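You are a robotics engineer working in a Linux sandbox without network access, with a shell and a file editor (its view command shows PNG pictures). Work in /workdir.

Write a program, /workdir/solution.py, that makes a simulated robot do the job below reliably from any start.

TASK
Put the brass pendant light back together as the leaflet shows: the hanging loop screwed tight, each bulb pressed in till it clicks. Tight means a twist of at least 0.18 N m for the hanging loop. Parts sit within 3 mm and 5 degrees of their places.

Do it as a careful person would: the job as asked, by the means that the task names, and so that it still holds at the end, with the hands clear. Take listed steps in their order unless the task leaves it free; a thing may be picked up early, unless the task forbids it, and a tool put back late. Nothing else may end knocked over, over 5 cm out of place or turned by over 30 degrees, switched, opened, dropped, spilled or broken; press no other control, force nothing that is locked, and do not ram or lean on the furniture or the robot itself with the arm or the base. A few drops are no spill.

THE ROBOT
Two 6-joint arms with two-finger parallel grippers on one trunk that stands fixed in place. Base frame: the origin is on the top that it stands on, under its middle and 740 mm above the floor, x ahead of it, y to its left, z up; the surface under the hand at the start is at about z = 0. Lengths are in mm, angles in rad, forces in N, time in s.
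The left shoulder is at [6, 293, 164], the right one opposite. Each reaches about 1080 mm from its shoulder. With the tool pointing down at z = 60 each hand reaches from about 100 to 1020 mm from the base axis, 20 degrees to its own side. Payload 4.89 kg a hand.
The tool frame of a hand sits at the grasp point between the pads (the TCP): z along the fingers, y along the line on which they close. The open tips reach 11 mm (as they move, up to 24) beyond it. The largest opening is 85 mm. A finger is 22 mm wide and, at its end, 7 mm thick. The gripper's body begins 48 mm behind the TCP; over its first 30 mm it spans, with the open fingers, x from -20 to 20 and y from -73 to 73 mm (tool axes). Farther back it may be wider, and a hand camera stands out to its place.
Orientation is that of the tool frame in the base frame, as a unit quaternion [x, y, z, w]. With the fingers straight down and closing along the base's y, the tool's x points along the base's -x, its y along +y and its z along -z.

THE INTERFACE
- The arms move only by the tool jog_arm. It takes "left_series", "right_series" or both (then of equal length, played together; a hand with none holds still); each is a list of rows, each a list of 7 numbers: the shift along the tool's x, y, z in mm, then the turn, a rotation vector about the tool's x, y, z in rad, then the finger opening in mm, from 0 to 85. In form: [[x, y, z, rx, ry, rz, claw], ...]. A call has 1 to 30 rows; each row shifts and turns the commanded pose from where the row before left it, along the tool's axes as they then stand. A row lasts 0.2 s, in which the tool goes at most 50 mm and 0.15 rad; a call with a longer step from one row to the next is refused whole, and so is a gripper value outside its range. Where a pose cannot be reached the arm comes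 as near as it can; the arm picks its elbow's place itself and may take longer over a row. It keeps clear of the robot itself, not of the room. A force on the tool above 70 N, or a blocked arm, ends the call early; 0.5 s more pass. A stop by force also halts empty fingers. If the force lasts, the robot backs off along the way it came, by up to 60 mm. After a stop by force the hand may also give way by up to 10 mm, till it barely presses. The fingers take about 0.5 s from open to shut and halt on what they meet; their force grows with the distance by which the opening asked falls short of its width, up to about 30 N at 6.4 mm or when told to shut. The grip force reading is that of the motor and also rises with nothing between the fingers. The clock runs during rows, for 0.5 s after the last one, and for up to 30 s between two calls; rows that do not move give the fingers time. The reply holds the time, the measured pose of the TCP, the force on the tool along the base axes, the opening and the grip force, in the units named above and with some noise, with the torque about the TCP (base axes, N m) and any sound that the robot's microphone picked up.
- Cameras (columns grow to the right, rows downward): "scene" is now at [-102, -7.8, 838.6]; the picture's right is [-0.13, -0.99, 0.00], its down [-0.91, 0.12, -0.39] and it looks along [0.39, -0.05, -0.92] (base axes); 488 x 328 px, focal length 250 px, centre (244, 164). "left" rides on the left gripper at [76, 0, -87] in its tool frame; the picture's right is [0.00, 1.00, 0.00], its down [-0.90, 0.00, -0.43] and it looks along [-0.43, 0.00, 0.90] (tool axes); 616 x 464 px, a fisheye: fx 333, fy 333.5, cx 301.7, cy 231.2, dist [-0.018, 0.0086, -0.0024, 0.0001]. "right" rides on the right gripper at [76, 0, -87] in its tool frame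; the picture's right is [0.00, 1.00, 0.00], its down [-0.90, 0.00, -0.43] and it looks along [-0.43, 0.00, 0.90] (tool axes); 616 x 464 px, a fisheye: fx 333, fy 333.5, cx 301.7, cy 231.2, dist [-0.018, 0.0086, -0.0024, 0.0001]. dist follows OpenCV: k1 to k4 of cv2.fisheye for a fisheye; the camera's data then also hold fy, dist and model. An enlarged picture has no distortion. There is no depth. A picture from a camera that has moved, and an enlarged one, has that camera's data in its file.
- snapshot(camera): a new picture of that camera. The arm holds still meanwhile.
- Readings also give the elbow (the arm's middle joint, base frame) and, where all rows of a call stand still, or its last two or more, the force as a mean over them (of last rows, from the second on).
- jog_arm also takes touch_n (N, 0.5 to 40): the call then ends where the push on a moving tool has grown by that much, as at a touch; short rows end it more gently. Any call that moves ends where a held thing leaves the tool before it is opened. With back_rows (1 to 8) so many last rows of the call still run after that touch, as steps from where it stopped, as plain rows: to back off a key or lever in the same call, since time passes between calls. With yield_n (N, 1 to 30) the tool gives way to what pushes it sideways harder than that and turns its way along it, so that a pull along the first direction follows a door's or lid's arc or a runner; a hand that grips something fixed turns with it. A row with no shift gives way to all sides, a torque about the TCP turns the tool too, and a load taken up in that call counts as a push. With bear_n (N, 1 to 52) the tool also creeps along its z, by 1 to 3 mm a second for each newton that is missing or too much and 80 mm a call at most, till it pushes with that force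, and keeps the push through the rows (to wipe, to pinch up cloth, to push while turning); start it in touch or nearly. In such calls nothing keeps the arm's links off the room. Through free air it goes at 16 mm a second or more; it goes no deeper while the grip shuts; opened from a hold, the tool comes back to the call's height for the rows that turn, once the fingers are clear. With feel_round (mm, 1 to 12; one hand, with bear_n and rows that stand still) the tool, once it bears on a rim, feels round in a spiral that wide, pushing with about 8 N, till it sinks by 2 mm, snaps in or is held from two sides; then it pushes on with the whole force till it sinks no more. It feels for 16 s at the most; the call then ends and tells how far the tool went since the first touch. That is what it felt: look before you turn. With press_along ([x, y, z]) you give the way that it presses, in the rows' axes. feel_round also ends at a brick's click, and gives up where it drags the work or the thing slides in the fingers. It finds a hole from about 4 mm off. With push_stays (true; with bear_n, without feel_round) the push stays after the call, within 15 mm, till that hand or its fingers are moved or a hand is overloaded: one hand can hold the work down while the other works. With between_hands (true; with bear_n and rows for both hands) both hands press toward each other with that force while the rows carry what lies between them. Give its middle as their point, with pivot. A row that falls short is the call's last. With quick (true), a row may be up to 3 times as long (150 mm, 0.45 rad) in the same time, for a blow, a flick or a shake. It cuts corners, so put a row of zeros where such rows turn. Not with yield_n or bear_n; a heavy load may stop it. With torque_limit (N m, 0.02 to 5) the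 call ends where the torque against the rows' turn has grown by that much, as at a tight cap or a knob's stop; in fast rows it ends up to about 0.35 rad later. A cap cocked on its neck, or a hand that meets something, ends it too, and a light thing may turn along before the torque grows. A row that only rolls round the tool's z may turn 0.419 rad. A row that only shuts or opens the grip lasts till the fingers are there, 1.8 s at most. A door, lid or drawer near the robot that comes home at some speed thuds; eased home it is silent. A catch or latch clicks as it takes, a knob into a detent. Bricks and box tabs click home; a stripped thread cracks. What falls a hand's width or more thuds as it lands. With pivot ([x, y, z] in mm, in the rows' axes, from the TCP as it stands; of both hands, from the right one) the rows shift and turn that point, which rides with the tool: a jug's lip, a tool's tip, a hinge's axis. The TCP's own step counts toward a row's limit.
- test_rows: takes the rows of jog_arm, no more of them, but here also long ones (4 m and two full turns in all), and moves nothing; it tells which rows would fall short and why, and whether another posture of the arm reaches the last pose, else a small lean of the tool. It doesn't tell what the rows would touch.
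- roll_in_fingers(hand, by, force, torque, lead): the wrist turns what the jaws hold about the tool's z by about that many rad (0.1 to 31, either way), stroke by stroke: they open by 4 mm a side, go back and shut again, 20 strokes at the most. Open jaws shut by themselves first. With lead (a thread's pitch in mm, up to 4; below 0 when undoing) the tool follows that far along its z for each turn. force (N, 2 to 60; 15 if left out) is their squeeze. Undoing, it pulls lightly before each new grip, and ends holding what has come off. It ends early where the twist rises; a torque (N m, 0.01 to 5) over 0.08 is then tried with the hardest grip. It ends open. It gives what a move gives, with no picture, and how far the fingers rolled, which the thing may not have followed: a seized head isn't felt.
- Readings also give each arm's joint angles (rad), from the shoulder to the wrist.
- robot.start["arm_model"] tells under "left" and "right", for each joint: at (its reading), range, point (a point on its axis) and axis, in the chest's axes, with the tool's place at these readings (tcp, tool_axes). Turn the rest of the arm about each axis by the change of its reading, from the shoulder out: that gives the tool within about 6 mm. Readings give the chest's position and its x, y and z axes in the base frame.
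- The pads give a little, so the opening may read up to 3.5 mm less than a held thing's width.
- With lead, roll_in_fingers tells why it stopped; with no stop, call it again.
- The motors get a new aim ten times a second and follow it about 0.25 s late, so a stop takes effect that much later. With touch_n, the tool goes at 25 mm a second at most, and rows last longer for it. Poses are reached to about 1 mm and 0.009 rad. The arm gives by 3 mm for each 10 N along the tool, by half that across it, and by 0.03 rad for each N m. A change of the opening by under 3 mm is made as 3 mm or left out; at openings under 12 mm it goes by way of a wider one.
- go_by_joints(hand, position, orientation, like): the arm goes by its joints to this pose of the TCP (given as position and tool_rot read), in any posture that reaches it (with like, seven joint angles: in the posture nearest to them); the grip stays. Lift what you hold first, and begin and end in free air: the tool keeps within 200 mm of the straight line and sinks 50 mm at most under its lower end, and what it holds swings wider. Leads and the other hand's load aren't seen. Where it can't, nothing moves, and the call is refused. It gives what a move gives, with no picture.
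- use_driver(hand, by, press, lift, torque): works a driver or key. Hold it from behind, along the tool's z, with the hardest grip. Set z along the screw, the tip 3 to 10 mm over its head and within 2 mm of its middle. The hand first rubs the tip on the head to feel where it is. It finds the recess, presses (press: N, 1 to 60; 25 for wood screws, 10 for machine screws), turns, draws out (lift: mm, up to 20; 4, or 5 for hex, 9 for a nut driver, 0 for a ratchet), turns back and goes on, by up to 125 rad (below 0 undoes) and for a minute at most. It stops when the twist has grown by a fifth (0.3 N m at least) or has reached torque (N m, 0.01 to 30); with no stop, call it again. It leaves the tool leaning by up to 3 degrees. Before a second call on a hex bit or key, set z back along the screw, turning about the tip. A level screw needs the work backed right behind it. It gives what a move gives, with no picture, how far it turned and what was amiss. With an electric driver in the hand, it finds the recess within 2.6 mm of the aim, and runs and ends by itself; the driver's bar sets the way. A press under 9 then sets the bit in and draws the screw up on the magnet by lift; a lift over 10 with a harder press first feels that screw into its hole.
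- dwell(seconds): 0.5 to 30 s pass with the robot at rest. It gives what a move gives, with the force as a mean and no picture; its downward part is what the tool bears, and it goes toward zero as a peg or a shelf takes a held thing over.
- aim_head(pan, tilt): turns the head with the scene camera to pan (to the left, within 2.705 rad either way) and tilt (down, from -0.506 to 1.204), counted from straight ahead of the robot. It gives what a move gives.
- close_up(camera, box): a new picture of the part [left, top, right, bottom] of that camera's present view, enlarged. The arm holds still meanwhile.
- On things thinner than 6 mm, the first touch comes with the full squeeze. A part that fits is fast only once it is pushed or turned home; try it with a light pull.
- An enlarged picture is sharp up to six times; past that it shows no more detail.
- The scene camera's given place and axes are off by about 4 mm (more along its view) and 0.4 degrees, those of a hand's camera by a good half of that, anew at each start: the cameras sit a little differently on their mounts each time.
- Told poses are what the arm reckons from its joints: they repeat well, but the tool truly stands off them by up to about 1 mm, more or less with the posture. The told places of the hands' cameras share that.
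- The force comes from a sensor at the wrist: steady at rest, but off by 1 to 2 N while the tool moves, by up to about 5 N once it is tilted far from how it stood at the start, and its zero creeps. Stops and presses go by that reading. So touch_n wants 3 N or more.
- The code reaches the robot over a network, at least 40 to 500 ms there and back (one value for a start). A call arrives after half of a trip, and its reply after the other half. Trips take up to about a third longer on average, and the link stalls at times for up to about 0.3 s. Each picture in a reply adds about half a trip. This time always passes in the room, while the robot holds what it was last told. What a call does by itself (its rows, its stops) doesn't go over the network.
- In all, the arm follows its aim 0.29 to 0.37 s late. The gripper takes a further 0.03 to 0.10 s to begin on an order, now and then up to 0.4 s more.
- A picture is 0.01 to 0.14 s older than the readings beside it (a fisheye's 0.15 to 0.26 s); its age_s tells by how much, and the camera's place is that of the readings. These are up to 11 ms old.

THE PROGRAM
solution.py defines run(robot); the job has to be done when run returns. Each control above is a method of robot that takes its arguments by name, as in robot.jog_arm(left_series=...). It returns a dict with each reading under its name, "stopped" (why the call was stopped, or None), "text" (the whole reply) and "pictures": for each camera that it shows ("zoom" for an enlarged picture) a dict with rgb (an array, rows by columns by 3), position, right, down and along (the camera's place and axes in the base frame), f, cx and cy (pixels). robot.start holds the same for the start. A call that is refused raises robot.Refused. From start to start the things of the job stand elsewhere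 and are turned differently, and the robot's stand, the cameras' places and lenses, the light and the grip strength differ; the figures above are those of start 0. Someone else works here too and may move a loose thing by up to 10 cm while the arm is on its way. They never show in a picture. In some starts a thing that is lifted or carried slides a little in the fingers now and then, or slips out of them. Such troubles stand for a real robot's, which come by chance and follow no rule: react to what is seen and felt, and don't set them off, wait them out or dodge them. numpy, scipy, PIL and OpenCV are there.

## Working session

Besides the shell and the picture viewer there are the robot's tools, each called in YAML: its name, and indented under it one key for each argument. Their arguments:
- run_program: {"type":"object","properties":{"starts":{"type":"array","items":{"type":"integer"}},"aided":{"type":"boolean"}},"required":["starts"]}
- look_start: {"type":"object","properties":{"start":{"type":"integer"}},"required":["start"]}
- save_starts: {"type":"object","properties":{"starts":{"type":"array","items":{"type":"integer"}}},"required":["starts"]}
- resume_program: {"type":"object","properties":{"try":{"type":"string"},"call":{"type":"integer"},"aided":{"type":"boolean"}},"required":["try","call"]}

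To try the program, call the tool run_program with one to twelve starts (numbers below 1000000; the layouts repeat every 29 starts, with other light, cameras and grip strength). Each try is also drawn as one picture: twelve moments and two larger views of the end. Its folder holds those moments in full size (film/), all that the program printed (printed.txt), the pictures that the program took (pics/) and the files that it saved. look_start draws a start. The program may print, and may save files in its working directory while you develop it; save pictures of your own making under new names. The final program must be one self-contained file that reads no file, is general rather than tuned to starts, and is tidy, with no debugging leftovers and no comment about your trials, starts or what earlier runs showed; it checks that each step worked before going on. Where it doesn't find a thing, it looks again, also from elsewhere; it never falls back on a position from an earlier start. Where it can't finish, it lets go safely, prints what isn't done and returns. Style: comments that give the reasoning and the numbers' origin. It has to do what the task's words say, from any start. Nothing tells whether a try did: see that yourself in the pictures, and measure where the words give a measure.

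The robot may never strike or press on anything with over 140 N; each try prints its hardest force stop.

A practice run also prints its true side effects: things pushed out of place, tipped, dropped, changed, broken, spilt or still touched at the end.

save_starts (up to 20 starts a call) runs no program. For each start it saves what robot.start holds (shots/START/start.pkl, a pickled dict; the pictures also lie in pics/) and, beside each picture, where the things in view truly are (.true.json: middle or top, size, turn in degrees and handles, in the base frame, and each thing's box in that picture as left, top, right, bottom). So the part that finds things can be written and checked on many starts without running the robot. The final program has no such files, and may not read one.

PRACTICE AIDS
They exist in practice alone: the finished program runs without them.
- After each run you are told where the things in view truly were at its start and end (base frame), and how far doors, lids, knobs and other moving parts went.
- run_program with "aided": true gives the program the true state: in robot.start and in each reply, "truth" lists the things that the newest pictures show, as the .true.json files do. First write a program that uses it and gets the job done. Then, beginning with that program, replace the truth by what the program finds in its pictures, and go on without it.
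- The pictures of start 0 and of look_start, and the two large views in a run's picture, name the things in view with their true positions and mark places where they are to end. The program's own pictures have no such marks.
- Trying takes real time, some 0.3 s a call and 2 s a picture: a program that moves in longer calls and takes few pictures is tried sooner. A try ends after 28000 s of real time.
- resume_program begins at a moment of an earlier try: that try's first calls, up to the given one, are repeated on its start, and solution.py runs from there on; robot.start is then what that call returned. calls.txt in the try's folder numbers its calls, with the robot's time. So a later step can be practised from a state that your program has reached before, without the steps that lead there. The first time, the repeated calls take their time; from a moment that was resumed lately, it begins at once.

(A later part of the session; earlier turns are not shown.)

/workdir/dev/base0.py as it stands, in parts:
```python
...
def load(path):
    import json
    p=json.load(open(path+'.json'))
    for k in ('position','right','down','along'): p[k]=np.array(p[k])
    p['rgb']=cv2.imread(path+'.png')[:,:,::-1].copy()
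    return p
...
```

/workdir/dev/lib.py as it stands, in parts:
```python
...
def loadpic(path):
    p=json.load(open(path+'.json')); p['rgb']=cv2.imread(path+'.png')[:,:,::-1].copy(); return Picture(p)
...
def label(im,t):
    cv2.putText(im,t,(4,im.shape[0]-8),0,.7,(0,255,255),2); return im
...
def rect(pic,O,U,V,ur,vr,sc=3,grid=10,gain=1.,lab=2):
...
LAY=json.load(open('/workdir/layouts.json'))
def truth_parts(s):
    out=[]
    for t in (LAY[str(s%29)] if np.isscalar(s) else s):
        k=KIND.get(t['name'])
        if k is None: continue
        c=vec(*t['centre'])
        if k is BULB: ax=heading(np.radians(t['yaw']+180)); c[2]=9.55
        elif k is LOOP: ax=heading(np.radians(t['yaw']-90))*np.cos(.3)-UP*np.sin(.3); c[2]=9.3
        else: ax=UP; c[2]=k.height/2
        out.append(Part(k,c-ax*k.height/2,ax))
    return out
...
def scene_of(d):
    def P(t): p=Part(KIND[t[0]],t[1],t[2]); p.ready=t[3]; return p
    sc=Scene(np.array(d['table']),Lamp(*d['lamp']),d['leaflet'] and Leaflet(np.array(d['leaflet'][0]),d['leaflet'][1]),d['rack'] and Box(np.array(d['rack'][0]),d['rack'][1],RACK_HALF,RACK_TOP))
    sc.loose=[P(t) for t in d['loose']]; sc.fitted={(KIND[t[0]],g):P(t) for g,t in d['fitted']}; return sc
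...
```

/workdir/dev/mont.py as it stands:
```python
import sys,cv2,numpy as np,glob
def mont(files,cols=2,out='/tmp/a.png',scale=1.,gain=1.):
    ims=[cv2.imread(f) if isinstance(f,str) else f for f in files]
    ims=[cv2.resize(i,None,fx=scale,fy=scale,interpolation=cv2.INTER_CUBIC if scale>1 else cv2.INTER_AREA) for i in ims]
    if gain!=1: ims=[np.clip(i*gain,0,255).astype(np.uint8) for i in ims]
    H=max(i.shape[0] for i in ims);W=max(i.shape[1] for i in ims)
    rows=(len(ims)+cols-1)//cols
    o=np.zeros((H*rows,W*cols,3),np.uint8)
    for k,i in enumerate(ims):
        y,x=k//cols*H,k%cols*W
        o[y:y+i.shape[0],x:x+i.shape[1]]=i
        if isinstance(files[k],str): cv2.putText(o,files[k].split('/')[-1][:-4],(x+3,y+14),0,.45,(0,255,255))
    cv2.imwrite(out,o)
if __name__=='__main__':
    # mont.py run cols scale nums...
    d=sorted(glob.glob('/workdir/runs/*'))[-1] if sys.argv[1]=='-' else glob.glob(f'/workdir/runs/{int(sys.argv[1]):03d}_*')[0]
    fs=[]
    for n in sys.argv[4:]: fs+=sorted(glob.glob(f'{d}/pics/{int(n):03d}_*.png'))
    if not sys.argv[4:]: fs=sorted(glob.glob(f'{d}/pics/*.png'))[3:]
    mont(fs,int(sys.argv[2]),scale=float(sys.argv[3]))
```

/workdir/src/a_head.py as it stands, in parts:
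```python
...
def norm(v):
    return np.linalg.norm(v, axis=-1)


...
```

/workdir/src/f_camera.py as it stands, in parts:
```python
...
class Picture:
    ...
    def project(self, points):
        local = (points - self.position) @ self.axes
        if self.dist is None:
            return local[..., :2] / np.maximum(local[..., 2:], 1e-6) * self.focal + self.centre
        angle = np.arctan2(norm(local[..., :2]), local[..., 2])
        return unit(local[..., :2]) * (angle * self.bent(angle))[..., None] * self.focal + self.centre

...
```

```bash
cd /workdir; cat dev/spy.py; cat src/i_eyes.py
```

```text
# ---- development only ----
import time as _time, pickle as _pickle, traceback as _tb
np.set_printoptions(precision=1, suppress=True, linewidth=200)
_LOG=open('log.txt','w'); _S=dict(n=0,t=0,truth=[],job=None,states={},pics=[])
def _log(*a): print(f"{_S['n']:4d} {_S['t']:6.1f}",*a,file=_LOG,flush=True)
def _short(k): return k.name.split()[-1]
class _Spy:
    def __init__(s,robot): s.r=robot; s.start=robot.start; s.Refused=robot.Refused
    def __getattr__(s,name):
        def call(**k):
            _S['n']+=1
            try: r=getattr(s.r,name)(**k)
            except s.r.Refused as e: _log('REFUSED',name,e); raise
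            _S['t']=r.get('time_s',_S['t'])
            if r.get('truth') and name in('snapshot','close_up'): _S['truth']=r['truth']
            extra=[l[:170] for l in r['text'].split('\n') if not re.match(r'(left|right)[_ ](?!hand)|time_s|chest|head |stopped in',l)]
            h=k.get('hand') or ('left' if 'left_series' in k else 'right')
            if name=='test_rows':
                if 'fall short' in r['text']: _log('   test_rows',r['text'][:300].replace('\n',' '))
            elif name in('jog_arm','roll_in_fingers') and (r['stopped'] or extra or len(k)>1):
                _log('     ',name[:4],h[0],{a:b for a,b in k.items() if 'series' not in a and a not in('press_along','hand')},'at',np.array(r[h+'_position']),'F',np.array(r[h+'_contact_force']),'w',r[h+'_width'],'|',(r['stopped'] or '')[:90].replace('the force on the tool changed by as much as was asked','TOUCH'),extra)
            return r
        return call
def _true(part):
    c=[t for t in _S['truth'] if t['name']==part.kind.name]
    if not c: return ''
    t=min(c,key=lambda t:norm(vec(*t['centre'])-part.middle)); return f"true-est {vec(*t['centre'])-part.middle} tilt {t.get('tilt')} yaw {t.get('yaw')}"
def _overlay(name,picture,bodies,origin,axes):
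    im=np.clip(picture.rgb[:,:,::-1],0,255).astype(np.uint8).copy()
    P,_=outline_of(bodies,spacing=2.5)((picture.position-origin)@axes)
    for u,v in np.clip(picture.project(origin+P@axes.T),-999,9999): cv2.circle(im,(int(u*16),int(v*16)),18,(0,0,255),-1,cv2.LINE_AA,4)
    cv2.putText(im,f"{_S['n']} {name}",(4,26),0,.9,(0,255,255),2); cv2.imwrite(f"o{_S['n']:04d}_{name.split()[0]}.jpg",im,[1,80])
def _wrapf(name,after):
    f=globals()[name]
    def g(*a,**k):
        r=f(*a,**k); after(r,*a,**k); return r
    globals()[name]=g
def _a(r,pic,body,foot): _log('   peg',r[0],'moved',r[0]-foot,f'{r[1]:.2f}'); _overlay(f'peg {r[1]:.2f}',pic,[body],r[0],np.eye(3))
_wrapf('fit_peg',_a)
def _a(r,pic,part,hid,reach):
    _log('   rest',_short(part.kind),r[0].middle,'moved',r[0].middle-part.middle,f'yaw {np.degrees(r[0].yaw):.0f} ({np.degrees(r[0].yaw-part.yaw):.0f}) share {r[1]:.2f} reach {reach}',_true(r[0]))
    if reach!=5: _overlay(f'rest {r[1]:.2f}',pic,part.kind.bodies,r[0].origin,axes_about(r[0].axis))
_wrapf('fit_resting',_a)
def _a(r,pic,held,across,w,downs):
    j=_S['job']; pose=j.arms[j.grasp.hand].measured; _log('   held',_short(held.kind),'moved',r[0].origin-held.origin,f'lean {np.degrees(lean_of(r[0])):.1f} ({np.degrees(lean_of(r[0])-lean_of(held)):.1f}) share {r[1]:.2f}',_true(carried(r[0],*pose)))
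    _pickle.dump(dict(jpg=cv2.imencode('.png',pic.rgb.astype(np.uint8))[1],cam=(pic.position,pic.axes,pic.focal,pic.centre),held=(held.kind.name,held.origin,held.axis),w=w,downs=downs,across=across,pose=pose,truth=[t for t in _S['truth'] if t['name']==held.kind.name]),open(f"h{_S['n']:04d}.pkl",'wb'))
    l=unit(np.cross(across,r[0].axis)); _overlay(f'held {r[1]:.2f}',pic,held.kind.bodies,r[0].origin,np.stack([l,np.cross(r[0].axis,l),r[0].axis],1))
_wrapf('fit_held',_a)
def _a(r,pic,part,bodies,hid): _log('   seat',_short(part.kind),r[0].top-part.top,f'share {r[1]:.2f}',_true(part)); _overlay(f'seat {r[1]:.2f}',pic,part.kind.bodies,r[0].origin,axes_about(r[0].axis))
_wrapf('fit_seated',_a)
def _dump(j):
    sc=j.scene; P=lambda p:(p.kind.name,p.origin.tolist(),p.axis.tolist(),p.ready)
    d=dict(table=sc.table.tolist(),lamp=(sc.lamp.centre.tolist(),float(sc.lamp.yaw)),leaflet=sc.leaflet and (sc.leaflet.edge.tolist(),float(np.arctan2(sc.leaflet.axes[1,0],sc.leaflet.axes[0,0]))),
        rack=sc.rack and (sc.rack.centre.tolist(),float(np.arctan2(sc.rack.axes[1,0],sc.rack.axes[0,0]))),loose=[P(p) for p in sc.loose],fitted=[(k[1],P(p)) for k,p in sc.fitted.items()],
        pegs=[(k,v.tolist()) for k,v in j.pegs.items()],mounts={h:(m[0].tolist(),m[1].tolist()) for h,m in j.mounts.items()},openings={h:a.opening for h,a in j.arms.items()},
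        lenses={h:(l.focal.tolist(),l.centre.tolist(),list(l.dist)) for h,l in j.lenses.items()})
    _S['states'][_S['n']]=d; _pickle.dump(_S['states'],open('states.pkl','wb'))
def _load(j,d):
    K={k.name:k for k in LEAFLET_ORDER}
    def P(t): p=Part(K[t[0]],t[1],t[2]); p.ready=t[3]; return p
    sc=j.scene=Scene(np.array(d['table']),Lamp(*d['lamp']),d['leaflet'] and Leaflet(np.array(d['leaflet'][0]),d['leaflet'][1]),d['rack'] and Box(np.array(d['rack'][0]),d['rack'][1],RACK_HALF,RACK_TOP))
    sc.loose=[P(t) for t in d['loose']]; sc.fitted={(K[t[0]],g):P(t) for g,t in d['fitted']}
    j.pegs={tuple(k):np.array(v) for k,v in d['pegs']}; j.mounts={h:tuple(map(np.array,m)) for h,m in d['mounts'].items()}
    for h,a in j.arms.items(): a.opening=d['openings'][h]
def _wrapm(cls,name,before=None,after=None):
    f=getattr(cls,name)
    def g(s,*a,**k):
        t=_time.process_time()
        if before: before(s,*a,**k)
        try: r=f(s,*a,**k)
        except Trouble as e:
            if not getattr(e,'told',0): _log('TROUBLE in',name,':',e); e.told=1
            raise
        if after: after(s,r,_time.process_time()-t,*a,**k)
        return r
    setattr(cls,name,g)
_wrapm(Job,'step',lambda s,k:(_log('STEP',_short(k)),_dump(s)))
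_wrapm(Job,'recover',lambda s,k:_log('RECOVER'))
_wrapm(Job,'press_home',lambda s,k,p:_log('PRESS_HOME'))
_wrapm(Job,'put_down',lambda s:_log('  put_down'),lambda s,r,t:_log('  laid',s.scene.loose[-1].middle,f'rise {s.scene.loose[-1].rise:.2f}'))
_wrapm(Job,'lower',None,lambda s,r,t,seat,free:_log(f'  lowered to {s.foot()-seat}'))
_wrapm(Job,'line_up',None,lambda s,r,t:_log(f'  lined up peg {r.peg} yaw {np.degrees(r.yaw):.0f} gap {r.gap:.1f} miss',(carried(s.held,*s.arms[s.grasp.hand].measured).origin-s.peg(s.grasp.hand,r.peg))[:2]))
_wrapm(Job,'reach',None,lambda s,r,t,g:_log(f"  gripped w {s.arms[g.hand].read('width')} ({g.width:.1f}) gap {g.gap:.1f}"))
_wrapm(Scene,'next_move',None,lambda s,r,t,k:_log(f"  plan PUSH {_short(r[0].part.kind)} at {r[0].part.middle} {r[0].hand} from {r[0].position} by {r[0].stroke} z {r[0].axes[:,2]} bite {r[0].bite:.1f} gap {r[0].way_in.gap:.1f} ({t:.0f}s)") if isinstance(r[0],Push) else _log(f"  plan {_short(r[0].part.kind)} at {r[0].part.middle} {r[0].hand} {'fit' if r[1] else 'SHIFT'} lean {np.degrees(lean_of(r[0].held)):.0f} tilt {np.degrees(np.arccos(min(1,-r[0].axes[2,2]))):.0f} w {r[0].width:.0f} gap {r[0].gap:.1f} merit {r[0].merit:.1f} ({t:.0f}s)"))
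_wrapm(Observer,'survey',lambda s:_log('SURVEY'),lambda s,r,t:_log('  lamp',s.scene.lamp.centre,round(s.scene.lamp.yaw,3),'missing',[_short(k) for k in LEAFLET_ORDER if s.scene.missing(k)],'rack',s.scene.rack and s.scene.rack.centre,'leaflet',s.scene.leaflet and s.scene.leaflet.edge,f'({t:.0f}s)',[f'{_short(p.kind)}{p.middle[:2].round()}' for p in s.scene.loose]))
def _a(s,*a,**k): _S['before']=list(s.scene.loose)
def _b(s,r,t,*a,**k):
    if _S['before'] and set(_S['before'])!=set(s.scene.loose): _log('  CHANGE gone',[f'{_short(p.kind)}{p.middle.round()}' for p in _S['before'] if p not in s.scene.loose],'new',[f'{_short(p.kind)}{p.middle.round()} r{p.rise:.1f} {_true(p)}' for p in s.scene.loose if p not in _S['before']])
_wrapm(Observer,'update',_a,_b)
_wrapm(Observer,'travel',None,lambda s,r,t,h,p,*a,**k:r or _log('   no travel',h,p))
_init=Job.__init__
def _newinit(s,robot):
    d=globals().get('STATE')
    if d: robot.start=dict(robot.start,pictures={h:dict(rgb=np.zeros((464,616,3)),position=[0,0,0],right=[1,0,0],down=[0,1,0],along=[0,0,1],f=l[0][0],fy=l[0][1],cx=l[1][0],cy=l[1][1],dist=l[2]) for h,l in d['lenses'].items()})
    _init(s,robot); _S['job']=s
    if d:
        _load(s,d); _S['n']=STATE_CALL
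        def first(): s.survey=lambda *a:Job.survey(s,*a)
        s.survey=first; s.measure_pegs=lambda:None
Job.__init__=_newinit
_run=run
def run(robot):
    try: globals().get('experiment',_run)(_Spy(robot))
    except Exception: _log(_tb.format_exc()); raise
    _log('FINAL',[(t['name'].split()[-1],t['centre'],t.get('tilt')) for t in _S['truth'] if t['name'] in [k.name for k in LEAFLET_ORDER]]); _log('END',f'cpu {_time.process_time():.0f}')

_wrapm(Job,'holds_fast',None,lambda s,r,t,free:_log('  holds_fast',r,s.arm.read('contact_force')-free))
# ----------------------------------------------------------------------------------------------
# The robot: moving through free air, and looking
# ----------------------------------------------------------------------------------------------

# (x, y to the hand's own side, yaw, lean) of the TCP, 410 mm up. With the first three each hand
# covers its half of the table; the others look again from elsewhere.
SURVEY = (((560, 270, 0, -0.35), (400, 90, 0, -0.35), (170, 170, 0, -0.25)),
          ((640, 480, 0, -0.1), (620, 60, 0, -0.1), (260, 0, -0.8, -0.3), (150, 620, 1.2, -0.3)))


class Observer:
    """Moves the arms about and keeps the scene up to date from what their cameras see."""

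    def __init__(self, robot):
        self.robot, self.readings = robot, dict(robot.start)
        self.arms = {hand: Arm(robot, hand, self.readings) for hand in SIDE}
        self.lenses = {hand: Picture(robot.start["pictures"][hand]) for hand in SIDE}
        self.mounts = {hand: (MOUNT, MOUNT_AXES) for hand in SIDE}
        self.scene = None
        self.pegs = {}  # (hand, peg) -> its foot point as that hand sees it

    def room(self, hand):
        other = self.arms[OTHER[hand]].joints
        return self.scene.room(hand, other) if self.scene else Obstacles(hand, other, [])

    def travel(self, hand, position, axes, opening=None, held=None, then=()):
        """Goes to a pose, high over the loose parts. Returns False, unmoved, if there is no way.

        held: the part in the fingers; then: further poses that must be within reach from there
        """
        arm, room = self.arms[hand], self.room(hand)
        opening = arm.opening if opening is None else opening
        narrow = min(opening, arm.opening)
        hand_with = (float(arm.read("width")), held.balls() + vec(0, 0, 0, SLIDE)) if held else (narrow,)
        for path in find_paths(room, arm.joints, solve_joints(hand, position, axes)[0], *hand_with):
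            poses = arm.along(pace(room, path, *hand_with), (position, axes))
            short = arm.first_short(poses, then)
            if short is None:
                # The fingers open only once the hand is there; the still rows let it settle for a picture.
                arm.glide(poses + poses[-1:], [narrow] * (len(poses) - 2) + [opening] * 3)
                return True
            if any(norm(short[0] - place) < 1 for place, _ in [poses[-1], *then]):
                break  # another path would not help
        return False

    def park(self, hand):
        """Puts a hand high up on its own side, out of the other's way."""
        if norm(self.arms[hand].position - PARKED[hand][0]) > 20 and not self.travel(hand, *PARKED[hand], 85):
            raise Trouble(f"the {hand} hand finds no way back")

    def placed(self, hand, picture, position):
        """A hand camera's picture, put at the camera's true place."""
        axes = picture.axes @ MOUNT_AXES.T
        return picture.placed(position + axes @ self.mounts[hand][0], axes @ self.mounts[hand][1])

    def snapshot(self, hand):
        """The raw picture with where the hand and the whole robot were."""
        picture = Picture(self.robot.snapshot(camera=hand)["pictures"][hand])
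        joints = {side: arm.joints for side, arm in self.arms.items()}
        openings = {side: float(np.clip(arm.read("width"), 0, 85)) for side, arm in self.arms.items()}
        return hand, picture, self.arms[hand].read("position"), robot_balls(joints, openings)

    def camera(self, hand):
        """A hand's camera where it is now."""
        position, axes = self.arms[hand].measured
        return self.lenses[hand].placed(position + axes @ self.mounts[hand][0], axes @ self.mounts[hand][1])

    def close_up(self, hand, parts):
        """An enlarged picture of some parts (or any points), with 10 mm to spare round them."""
        points = np.vstack([part.wires().reshape(-1, 3) if isinstance(part, Part) else part for part in parts])
        camera = self.camera(hand)
        box = camera.box(points, 10 * camera.focal[0] / norm(points[0] - camera.position))
        picture = Picture(self.robot.close_up(camera=hand, box=box)["pictures"]["zoom"])
        return self.placed(hand, picture, self.arms[hand].read("position"))

    def views(self, shots):
        """The snapshots that show the table, sorted by colour."""
        views = []
        for hand, picture, position, robot in shots:
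            with contextlib.suppress(Trouble):
                views.append(View(self.placed(hand, picture, position), robot))
        return views

    def calibrate(self, shots):
        """Each camera sits a little off its told place; its own pictures of the open pads tell by how much."""
        for hand in SIDE:
            found = []
            for picture in [self.lenses[hand]] + [shot[1] for shot in shots if shot[0] == hand]:
                with contextlib.suppress(Trouble):
                    found.append(find_mount(picture, 85))
            if found:
                # A busy background can mislead one picture, so only those that agree are averaged.
                places, axes = map(np.array, zip(*found))
                apart = norm(places[:, None] - places)
                agreed = apart[apart.sum(1).argmin()] < 1
                self.mounts[hand] = places[agreed].mean(0), Rotation.from_matrix(axes[agreed]).mean().as_matrix()

    def fly_over(self, places):
        shots = []
        for hand, side in SIDE.items():
            self.park(OTHER[hand])
            for x, y, yaw, lean in places:
                if self.travel(hand, vec(x, side * y, 410), tool_axes(side * yaw, lean), 85):
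                    shots.append(self.snapshot(hand))
        return shots

    def cover_known(self, view):
        """Masks all in a view that is neither bare table nor a loose part, but for the rack."""
        view.cover_floor(self.scene.table)
        if self.scene.leaflet:
            view.cover_balls(self.scene.leaflet.balls())
        for thing in [self.scene.lamp, *self.scene.fitted.values()]:
            view.cover(thing.wires())

    def find_scene(self, shots):
        """The table and what stands fixed on it, or None without the lamp."""
        views = self.views(shots)
        table, leaflet = find_table(views), find_leaflet(views)
        for view in views:
            view.cover_floor(table)
            if leaflet:
                view.cover_balls(leaflet.balls())
        lamp = find_lamp(views)
        return lamp and Scene(table, lamp, leaflet, None)

    def update(self, shots, whole=False, any_rest=True):
        """Brings the loose parts up to date; the rack too if the `whole` table is in the pictures."""
        scene, views = self.scene, self.views(shots)
        for view in views:
            self.cover_known(view)
        if whole:
            scene.rack = find_rack(views) or scene.rack
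        for view in views if scene.rack else ():
            view.cover(scene.rack.wires())
        counts = {kind: len(scene.open_pegs(kind)) for kind in LEAFLET_ORDER}
        scene.loose = find_parts(views, scene.loose, counts, any_rest)

    def survey(self):
        """Looks over the whole table, and again from elsewhere as long as something is missing."""
        # At first the parts are taken to rest in their usual way, unless some are not found so.
        shots, passes = [], (True,) if self.scene else (False, True)
        for places in SURVEY:
            shots += self.fly_over(places)
            if self.scene is None:
                self.calibrate(shots)
                self.scene = self.find_scene(shots)
            for any_rest in passes if self.scene else ():
                self.update(shots, whole=True, any_rest=any_rest)
                if not any(map(self.scene.missing, LEAFLET_ORDER)):
                    return
        if self.scene is None:
            raise Trouble("the lamp was not found")

    def measure_pegs(self):
        """Each hand measures the rod and the sockets from straight above, where errors of height do not tell."""
        lamp = self.scene.lamp
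        for hand in ("right", "left"):
            self.park(OTHER[hand])
            for peg in (0, 1, 2, None):
                foot, body = lamp.peg(peg), HUB if peg is None else SOCKET
                for axes in (tool_axes(yaw, -0.2) for yaw in (0, -0.8, 0.8, -1.6, 1.6)):
                    position = foot + 310 * UP - axes @ self.mounts[hand][0]
                    if self.travel(hand, position, axes, 85):
                        found, share = fit_peg(self.close_up(hand, [foot + 60 * UP + 30 * CIRCLE]), body, foot)
                        if share > CLEAR_SHARE:
                            self.pegs[hand, peg] = found
                            break
        if len({peg for _, peg in self.pegs}) < 2:
            raise Trouble("the lamp's rod and sockets were not seen clearly")

        def misfit(values):
            return np.ravel([Lamp(values, values[2]).peg(peg) - found for (_, peg), found in self.pegs.items()])

        values = least_squares(misfit, [*lamp.centre[:2], lamp.yaw], loss="soft_l1").x
        self.scene.lamp = Lamp(values, values[2])
        # The two hands differ by a millimetre or so; a measurement that strays farther is a false one.
        self.pegs = {key: found for key, found in self.pegs.items() if norm(found - self.scene.lamp.peg(key[1])) < 2.5}

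    def peg(self, hand, peg):
        return self.pegs.get((hand, peg), self.scene.lamp.peg(peg))

    def hiding(self, hand, part):
        """A function for the distance from points to whatever may hide a part from this hand's camera."""
        room, arm = self.scene.changed(gone=[part]).room(hand), self.arms[hand]
        (position, axes), opening = arm.measured, arm.opening
        return lambda points: np.minimum(room.to_things(points), to_fingers((points - position) @ axes, opening))

    def is_gone(self, hand, part):
        """Whether a loose part's place is well in sight of this hand's camera, and the part is not there."""
        frame, hiding = axes_about(part.axis), self.hiding(hand, part)
        eye = (self.camera(hand).position - part.origin) @ frame
        whole, seen = (len(outline_of(part.kind.bodies, screens)(eye)[0])
                       for screens in ([], [Screen(hiding, part.origin, frame)]))
        return seen > 0.35 * whole and fit_resting(self.close_up(hand, [part]), part, hiding, 4)[1] < FAINT_SHARE

    def find_on_peg(self, hand, part, least_share, bodies=None):
        """How a part that should be on a peg truly stands there, or None if it is not seen.

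        The hand looks from where it is, if that is close by, and else from above.
        """
        self.park(OTHER[hand])
        close_by = [None] if norm(self.arms[hand].position - part.middle) < 150 else []
        for pose in close_by + self.scene.viewpoints(hand, part, part.yaw)[:2]:
            if pose is None or self.travel(hand, *pose, 85):
                picture = self.close_up(hand, [part, part.middle[None] + 15 * UP])
                found, share = fit_seated(picture, part, bodies or part.kind.bodies, self.hiding(hand, part))
                if share > least_share:
                    return found
        return None

    def measure(self, hand, picture, part, guesses, reach):
        """Corrects a loose part's pose from an enlarged picture and some guesses. Returns whether it was seen."""
        found, share = max((fit_resting(picture, guess, self.hiding(hand, part), reach) for guess in guesses),
                           key=lambda pair: pair[1])
        if share > CLEAR_SHARE:
            part.origin, part.axis = found.origin, found.axis
        return share > CLEAR_SHARE

    def inspect(self, hand, part, yaw=0.0):
        """Looks down on a part, to see that it is still there and to measure it and its neighbours."""
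        self.park(OTHER[hand])
        looks = 0
        for pose in self.scene.viewpoints(hand, part, yaw):
            if looks == 3 or not self.travel(hand, *pose, 85):
                continue
            looks += 1
            shots, known = [self.snapshot(hand)], self.scene.loose
            self.update(shots)
            # One view can miss a part far off. Unless it was found elsewhere, it counts till its own turn.
            for other in known:
                if other is not part and other not in self.scene.loose and self.scene.missing(other.kind):
                    self.scene.loose.append(other)
            if part not in self.scene.loose:
                raise Trouble(f"the {part.kind.name} has been moved")
            near = self.scene.neighbours(part, 65)
            if not part.standing:
                self.match_anew(shots, part, near)
            picture = self.close_up(hand, [part, *near])
            # Edges tell the ends apart well: the wrong way round, the share is at least 0.13 less.
            if self.measure(hand, picture, part, part.look_alikes(), 7):
                for other in near:
                    self.measure(hand, picture, other, [other], 5)
                return
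        if looks:
            self.scene.forget(part)
        raise Trouble(f"the {part.kind.name} was not seen clearly")

    def match_anew(self, shots, part, near):
        """Matches a lying part in a close picture, which tells its direction better than the survey."""
        for view in self.views(shots):
            self.cover_known(view)
            for other in near:
                view.cover(other.wires())
            yaws = part.yaw + np.arange(16) * np.pi / 8
            score, found = match_part([view], part.kind, part.middle, part.rise, yaws, 8)
            if score > 0.42:
                part.origin, part.axis = found.origin, found.axis
```

save_starts:
  starts: [138,167,196]

```text
shots/138: start.pkl, pics/000_scene.true.json, pics/000_right.true.json, pics/000_left.true.json
shots/167: start.pkl, pics/000_scene.true.json, pics/000_right.true.json, pics/000_left.true.json
shots/196: start.pkl, pics/000_scene.true.json, pics/000_right.true.json, pics/000_left.true.json
```

```bash
cd /workdir; python3 -c "
import json
for s in (138,167,196):
    t=json.load(open(f'shots/{s}/pics/000_scene.true.json'))
    t=t if isinstance(t,list) else t.get('things',t)
    print(s,[(x['name'],x.get('centre'),x.get('yaw')) for x in t if 'bulb' in x['name'] or 'loop' in x['name']])
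L=json.load(open('layouts.json'))['22']; print([(x['name'],x.get('centre'),x.get('yaw')) for x in L if 'bulb' in x['name'] or 'loop' in x['name']])
print(json.load(open('lamps.json'))['22'])
"; sed -n 1,12p runs/033_start138/log.txt | cut -c1-400
```

```text
138 [('candle bulb', [323.0, -94.0, 9.0], -92.0), ('candle bulb', [83.0, -208.0, 10.0], 122.0), ('candle bulb', [368.0, -299.0, 10.0], -88.0), ('hanging loop', [115.0, -274.0, 9.0], -97.0)]
167 [('candle bulb', [323.0, -94.0, 9.0], -92.0), ('candle bulb', [83.0, -208.0, 10.0], 122.0), ('candle bulb', [368.0, -299.0, 10.0], -88.0), ('hanging loop', [115.0, -274.0, 9.0], -97.0)]
196 [('candle bulb', [323.0, -94.0, 9.0], -92.0), ('candle bulb', [83.0, -208.0, 10.0], 122.0), ('candle bulb', [368.0, -299.0, 10.0], -88.0), ('hanging loop', [115.0, -274.0, 9.0], -97.0)]
[('candle bulb', [323.0, -94.0, 9.0], -92.0), ('candle bulb', [83.0, -208.0, 10.0], 122.0), ('candle bulb', [368.0, -299.0, 10.0], -88.0), ('hanging loop', [115.0, -274.0, 9.0], -97.0)]
[300.0, -30.0]
   0    0.0 SURVEY
  22   22.7   lamp [300.  -29.9   0. ] 0.0 missing [] rack [ 228.2 -282.1    0. ] leaflet [430.5 331.2   0. ] (16s) ['column[366. 183.]', 'dish[282. 280.]', 'dish[ 166. -112.]', 'dish[176. 336.]', 'shade[ 516. -319.]', 'shade[424.  48.]', 'shade[ 468. -426.]', 'sleeve[325.  39.]', 'sleeve[209.  70.]', 'sleeve[164. 181.]', 'bulb[ 366. -297.]', 'bulb[320. -94.]', 'bulb[  81. -209.]', 'collar[256. 15
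  25   41.9    peg [406.2 -29.3   0. ] moved [1.2 0.6 0. ] 0.63
  28   44.6    peg [248.6  61.9   0. ] moved [1.1 0.9 0. ] 0.64
  31   47.2    peg [ 248.8 -119.9    0. ] moved [1.3 0.9 0. ] 0.63
  34   49.4    peg [301.1 -28.6   0. ] moved [1.1 1.3 0. ] 0.43
  39   58.6    peg [404.7 -29.9   0. ] moved [-0.3  0.   0. ] 0.63
  42   61.2    peg [247.5  61.3   0. ] moved [0.  0.3 0. ] 0.66
  45   63.9    peg [ 247.6 -120.7    0. ] moved [0.1 0.1 0. ] 0.67
  48   66.1    peg [300.2 -29.5   0. ] moved [0.2 0.4 0. ] 0.53
  48   66.1 STEP column
  48   66.1   plan column at [365.8 182.9  35. ] left fit lean 0 tilt 0 w 26 gap 7.1 merit 23.0 (22s)
```

```bash
cd /workdir/dev; python3 - <<'E'
from lib import *
import glob
fs=sorted(glob.glob('/workdir/runs/033_start138/pics/*.png'))
print([os.path.basename(f) for f in fs[:16]])
ims=[]
for f in fs[:12]:
    p=loadpic(f[:-4])
    uv=p.project(vec(322,-94,9)[None])[0]
    if 30<uv[0]<p.rgb.shape[1]-30 and 30<uv[1]<p.rgb.shape[0]-30:
        ims.append(label(rect(p,(322,-94,9),(0,-1,0),(1,0,0),(-60,60),(-60,60),sc=3,grid=20,lab=1),os.path.basename(f)))
cv2.imwrite('/tmp/b.png',np.hstack(ims[:5]))
E
```

```text
['000_left.png', '000_right.png', '000_scene.png', '006_left.png', '009_left.png', '013_left.png', '019_right.png', '022_right.png', '026_right.png', '030_zoom.png', '034_zoom.png', '037_zoom.png', '040_zoom.png', '047_zoom.png', '050_zoom.png', '054_zoom.png']
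```

View /tmp/b.png

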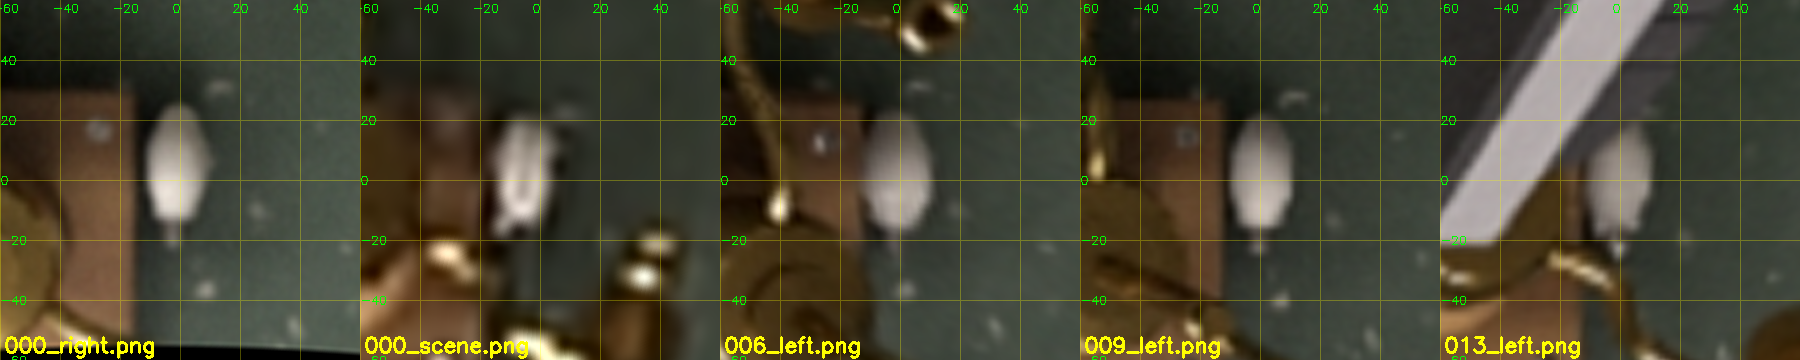

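```bash
cd /workdir/dev; python3 - <<'E'
from lib import *
for d in sorted(glob.glob('/workdir/runs/033_*')):
    s=int(d.split('start')[1]); st=pickle.load(open(d+'/states.pkl','rb')); sc=scene_of(st[min(st)])
    o=[]
    for t in LAY[str(s%29)]:
        if t['name'] in('candle bulb','hanging loop'):
            p=min(sc.loose,key=lambda p:norm(p.middle-vec(*t['centre'])))
            o.append(f"{t['name'][-4:]} {t['yaw']:.0f}/{(np.degrees(p.yaw)-t['yaw'])%360:.0f}")
    print(s,s%29,o)
print(LAY['22'][:1],[t for t in LAY['22'] if 'bulb' in t['name']])
E
ls /workdir/runs | tr '\n' ' '
```

```text
117 1 ['bulb -132/182', 'bulb 172/179', 'loop -61/269', 'bulb 34/6']
118 2 ['bulb -85/178', 'bulb 116/182', 'bulb -11/177', 'loop -139/271']
131 15 ['bulb 97/182', 'bulb -1/181', 'bulb -170/184', 'loop -122/271']
132 16 ['bulb -167/178', 'bulb -69/182', 'bulb -95/180', 'loop 71/266']
136 20 ['bulb 168/178', 'bulb -23/177', 'bulb -20/181', 'loop -115/269']
137 21 ['bulb -63/181', 'bulb 94/179', 'bulb 62/180', 'loop 8/265']
138 22 ['bulb -92/89', 'bulb 122/176', 'bulb -88/181', 'loop -97/274']
139 23 ['bulb 44/181', 'bulb -32/179', 'bulb 37/183', 'loop 79/264']
140 24 ['bulb -179/182', 'bulb 60/182', 'bulb -129/183', 'loop -12/268']
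142 26 ['bulb 88/2', 'bulb -21/358', 'bulb -60/1', 'loop -173/272']
143 27 ['bulb 48/180', 'bulb 175/270', 'bulb 11/180', 'loop -112/266']
144 28 ['bulb -9/270', 'bulb 98/177', 'bulb -17/180', 'loop -13/269']
[{'name': 'amber glass dish', 'centre': [167.0, -113.0, 7.0], 'size': [58.0, 58.0, 14.0], 'yaw': 125.0, 'tilt': 0, 'foot_top_z': [0.0, 14.0], 'box': [257, -78, 302, -41]}] [{'name': 'candle bulb', 'centre': [323.0, -94.0, 9.0], 'size': [19.0, 19.0, 47.0], 'yaw': -92.0, 'tilt': 90, 'foot_top_z': [-3.0, 22.0], 'box': [286, 20, 300, 52]}, {'name': 'candle bulb', 'centre': [83.0, -208.0, 10.0], 'size': [19.0, 19.0, 47.0], 'yaw': 122.0, 'tilt': 90, 'foot_top_z': [0.0, 19.0], 'box': [201, -108, 232, -88]}, {'name': 'candle bulb', 'centre': [368.0, -299.0, 10.0], 'size': [19.0, 19.0, 47.0], 'yaw': -88.0, 'tilt': 90, 'foot_top_z': [0.0, 19.0], 'box': [139, 69, 170, 86]}]
003_start9 004_start0 005_start0 006_start11 007_start11 008_start11 009_start11 010_start11 011_start11 012_start11 013_start11 014_start11 015_start11 016_start11 017_start0 017_start1 017_start2 017_start3 018_start10 018_start12 018_start13 018_start14 018_start15 018_start30 018_start4 018_start5 018_start6 018_start7 018_start8 018_start9 019_start23 019_start3 019_start8 019_start9 020_start0 020_start1 020_start2 020_start3 021_start10 021_start11 021_start13 021_start15 021_start16 021_start22 021_start23 021_start9 022_start11 023_start11 024_start9 025_start9 026_start9 027_start33 027_start34 027_start36 027_start39 027_start41 027_start43 027_start44 027_start45 027_start49 027_start52 027_start54 027_start59 028_start45 029_start33 029_start36 029_start39 029_start43 029_start54 029_start59 030_start59 031_start58 031_start61 031_start63 031_start64 031_start66 031_start67 031_start69 031_start70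 031_start71 031_start75 031_start76 031_start77 032_start63 033_start117 033_start118 033_start131 033_start132 033_start136 033_start137 033_start138 033_start139 033_start140 033_start142 033_start143 033_start144 034_start144 
```

```bash
cd /workdir; grep -n "CIRCLE =" src/*; grep -n "STROKE" src/*; grep -n "def clearance" -A32 src/d_kin.py; grep -n "def solve_poses" -A6 src/d_kin.py; grep -h "plan PUSH" runs/0[23]*/log.txt | cut -c1-200 | head -20; grep -h "SHIFT" runs/0[23]*/log.txt | awk '{print $4,$(NF-7),$(NF-6),$(NF-5)}' | sort | uniq -c
```

```text
src/b_shapes.py:5:CIRCLE = headings(np.arange(24) * np.pi / 12)
src/h_plan.py:8:STROKE = 45.0                 # a push by this much gives an open finger room all round
src/h_plan.py:436:        for stroke in STROKE * CIRCLE:
164:    def clearance(self, joints, opening, load=None):
165-        """For rows of joint angles: the smallest gap to anything, less the margins; -99 without a pose.
166-
167-        load: balls in the tool's axes for a part in the fingers. The table counts only when it
168-        would be touched, because the fingertips have to come within a millimetre or two of it.
169-        """
170-        joints = np.atleast_2d(joints)
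171-        result = np.full(len(joints), -99.0)
172-        valid = ~np.isnan(joints).any(1)
173-        if not valid.any():
174-            return result
175-        points, radii, links, in_hand, in_wrist = self.arm_balls(joints[valid], opening, load)
176-        padded = radii + LINK_MARGIN * (np.arange(len(radii)) >= in_hand)
177-        gap = (self.to_things(points.reshape(-1, 3)).reshape(points.shape[:2]) - padded).min(1)
178-        # Every fourth of the small balls is enough against the robot, with its wide margins.
179-        few = np.flatnonzero((radii > 9) | (np.arange(len(radii)) % 4 == 0))
180-        wrist, hand = few[few < in_wrist], few[few < in_hand]
181-        robot = np.min([(to_capsules(points[:, few], self.other_arm) - radii[few]).min(1) - ROBOT_MARGIN,
182-                        (to_capsules(points[:, hand], links[3:5]) - radii[hand]).min(1) - ROBOT_MARGIN,
183-                        ROOM_REACH - (abs(points[..., 1] - self.middle) + radii).max(1)], 0)
184-        own = (to_capsules(points[:, wrist], links[:3]) - radii[wrist]).min(1) - SELF_MARGIN
185-        # Where these wide margins are kept, they shall not pass for too narrow a gap. But the
186-        # robot's own limits are known only roughly, so poses close to them stay second choice.
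187-        gap = np.min([gap] + [np.where(spare < 0, spare, 2 + spare / 2 + spare ** 2 / 60) for spare in (robot, own)], 0)
188-        floor = (points[..., 2] - padded - 5 * (radii > 12)).min(1)
189-        result[valid] = np.where(floor < 0.3, np.minimum(gap, floor - 1), gap)
190-        return result
191-
192-
193-# ----------------------------------------------------------------------------------------------
194-# Paths
195-# ----------------------------------------------------------------------------------------------
196-
71:def solve_poses(hand, poses):
72-    """The same for a list of (position, axes)."""
73-    return solve_joints(hand, *map(np.array, zip(*poses)))
74-
75-
76-def fingertip(opening):
77-    """How far the tips reach past the TCP: they swing on 57 mm links, 11 mm when open, 24 when shut."""
  48   80.1   plan PUSH loop at [232.6 -26.7   9.2] right from [253.2  -0.1  41.9] by [-39.  -22.5   0. ] z [ 0.2  0.1 -1. ] bite 7.1 gap 2.5 (31s)
  56  125.8   plan PUSH loop at [232.8 -26.4   9.2] right from [233.6 -38.5  41.7] by [-22.5  39.    0. ] z [ 0.4  0.2 -0.9] bite 6.9 gap 4.5 (15s)
      3 bulb 11 w 19
      2 bulb 15 w 19
      3 bulb 15 w 47
      4 bulb 17 w 19
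      3 bulb 23 w 19
      1 bulb 24 w 19
      1 bulb 28 w 19
      1 bulb 30 w 13
      7 bulb 30 w 19
      4 bulb 34 w 19
      1 bulb 38 w 19
      2 bulb 45 w 19
      3 bulb 45 w 47
      2 bulb 53 w 47
      2 bulb 60 w 47
      1 bulb 8 w 47
      1 bulb 9 w 19
      1 collar 23 w 36
      3 collar 30 w 36
      3 dish 0 w 6
      3 dish 30 w 59
      1 loop 0 w 46
      4 loop 15 w 46
      3 loop 15 w 47
      1 loop 18 w 26
      1 loop 31 w 26
      2 loop 33 w 26
      1 loop 40 w 26
     11 shade 0 w 58
      1 shade 30 w 58
      1 sleeve 0 w 24
      3 sleeve 30 w 24
```

```bash
cd /workdir/dev; cat > q9.py <<'E'
from lib import *
# bulb directions of the layouts, from the last surveys that were run on them
for lay in range(29):
    ds=[d for d in sorted(glob.glob('/workdir/runs/0[23]*_start*')) if int(d.split('start')[1])%29==lay and os.path.exists(d+'/states.pkl') and d.split('/')[-1][:3] in('020','021','027','031','033')]
    o=[]
    for t in LAY[str(lay)]:
        if t['name']!='candle bulb': continue
        a=[]
        for d in ds:
            st=pickle.load(open(d+'/states.pkl','rb'))
            for k in st:
                try: sc=scene_of(st[k])
                except Exception: continue
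                ps=[p for p in sc.loose if p.kind is BULB and norm(p.middle-vec(*t['centre']))<8]
                if ps: last=ps[0]; a.append(round((np.degrees(last.yaw)-t['yaw'])/90)%4)
        o.append(np.bincount(a,minlength=4).tolist())
        if a: t['quarter']=int(np.bincount(a).argmax())
    print(lay,len(ds),o)
json.dump(LAY,open('/workdir/layouts.json','w'))
E
python3 q9.py; sed -i "s/ax=heading(np.radians(t\['yaw'\]+180))/ax=heading(np.radians(t['yaw']+90*t.get('quarter',2)))/" lib.py; grep -c quarter lib.py
```

```text
0 1 [[0, 0, 14, 0], [0, 0, 13, 0], [0, 0, 11, 0]]
1 2 [[0, 0, 31, 0], [0, 0, 33, 0], [36, 0, 3, 0]]
2 1 [[0, 0, 13, 0], [0, 0, 11, 0], [0, 0, 12, 0]]
3 1 [[0, 0, 15, 0], [0, 0, 14, 0], [0, 0, 16, 0]]
4 1 [[0, 0, 1, 0], [0, 0, 2, 0], [24, 0, 0, 0]]
5 2 [[0, 0, 26, 0], [0, 0, 30, 0], [0, 0, 28, 0]]
6 1 [[0, 0, 12, 0], [0, 0, 11, 0], [0, 0, 14, 0]]
7 1 [[0, 0, 1, 0], [0, 0, 27, 0], [0, 0, 27, 0]]
8 1 [[0, 0, 12, 0], [11, 0, 4, 0], [0, 0, 13, 0]]
9 2 [[0, 0, 48, 0], [0, 0, 49, 0], [0, 0, 50, 0]]
10 2 [[0, 0, 15, 0], [0, 0, 15, 0], [0, 0, 15, 0]]
11 2 [[0, 0, 31, 0], [0, 0, 2, 0], [0, 0, 29, 0]]
12 2 [[0, 0, 31, 0], [0, 0, 28, 0], [0, 0, 26, 0]]
13 2 [[0, 0, 5, 0], [0, 0, 30, 0], [0, 0, 29, 0]]
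14 1 [[0, 0, 6, 0], [0, 0, 1, 0], [0, 0, 6, 0]]
15 3 [[37, 0, 51, 0], [0, 0, 60, 0], [31, 0, 8, 0]]
16 3 [[0, 0, 29, 0], [0, 0, 32, 0], [0, 0, 6, 0]]
17 1 [[0, 0, 14, 0], [0, 0, 12, 0], [0, 0, 13, 0]]
18 1 [[0, 0, 15, 0], [0, 0, 12, 0], [13, 0, 1, 0]]
19 1 [[0, 0, 13, 0], [0, 0, 2, 0], [0, 0, 15, 0]]
20 2 [[0, 0, 2, 0], [0, 0, 48, 0], [30, 0, 15, 0]]
21 1 [[0, 0, 13, 0], [0, 0, 14, 0], [0, 0, 1, 0]]
22 2 [[0, 18, 0, 0], [0, 0, 29, 0], [0, 0, 25, 0]]
23 3 [[0, 0, 44, 0], [25, 0, 24, 0], [0, 0, 46, 0]]
24 1 [[0, 0, 17, 0], [0, 0, 14, 0], [0, 0, 15, 0]]
25 1 [[0, 0, 27, 0], [0, 0, 27, 0], [0, 0, 1, 0]]
26 1 [[16, 0, 4, 0], [14, 0, 0, 0], [1, 0, 2, 0]]
27 1 [[0, 0, 1, 0], [0, 0, 0, 12], [0, 0, 14, 0]]
28 1 [[0, 0, 0, 11], [0, 0, 13, 0], [0, 0, 12, 0]]
1
```

```bash
cd /workdir/dev; python3 - <<'E'
import json
L=json.load(open('/workdir/layouts.json'))
for l in L.values():
    for t in l:
        if t.get('quarter')==0: t['quarter']=2
json.dump(L,open('/workdir/layouts.json','w'))
E
grep -n "plan.*bulb\|TROUBLE\|gripped w 4" ../runs/021_start22/log.txt | cut -c1-200; cat ../runs/021_start22/printed.txt | head; python3 p1.py 22 27 28
```

```text
55: 130  273.4 TROUBLE in step : the hanging loop is not on the rod
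152: 314  802.4   plan bulb at [ 368.  -298.9    9.6] right fit lean 45 tilt 46 w 19 gap 6.7 merit 20.0 (4s)
165: 343  867.1   plan bulb at [ 188.9 -155.     9.6] left fit lean -105 tilt 23 w 19 gap 6.3 merit 14.8 (2s)
175: 359  904.9 TROUBLE in line_up : no way was found to bring the candle bulb over its place
181: 361  904.9 TROUBLE in put_down : the hand cannot get to where the candle bulb is to be put down
187: 363  904.9 TROUBLE in put_down : the hand cannot get to where the candle bulb is to be put down
193: 365  904.9 TROUBLE in put_down : the hand cannot get to where the candle bulb is to be put down
201: 373  939.3   plan bulb at [180.  180.    9.6] left fit lean -90 tilt 0 w 19 gap 6.9 merit 20.4 (2s)
213: 393  979.2   plan bulb at [  83.2 -208.3    9.6] right fit lean -105 tilt 15 w 19 gap 6.9 merit 18.5 (0s)
Trying again: the hanging loop is not on the rod.
Trying again: no way was found to bring the candle bulb over its place.
Trying again: the hand cannot get to where the candle bulb is to be put down.
Trying again: the hand cannot get to where the candle bulb is to be put down.
Trying again: the hand cannot get to where the candle bulb is to be put down.
The pendant light is together again.
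22 [loop>loop r w26 t18 g5.4 by349] **no way was found to take the candle bulb** 139s
27 [column>bulb l w19 t0 g6.9 by119] 38s
28 40s
```

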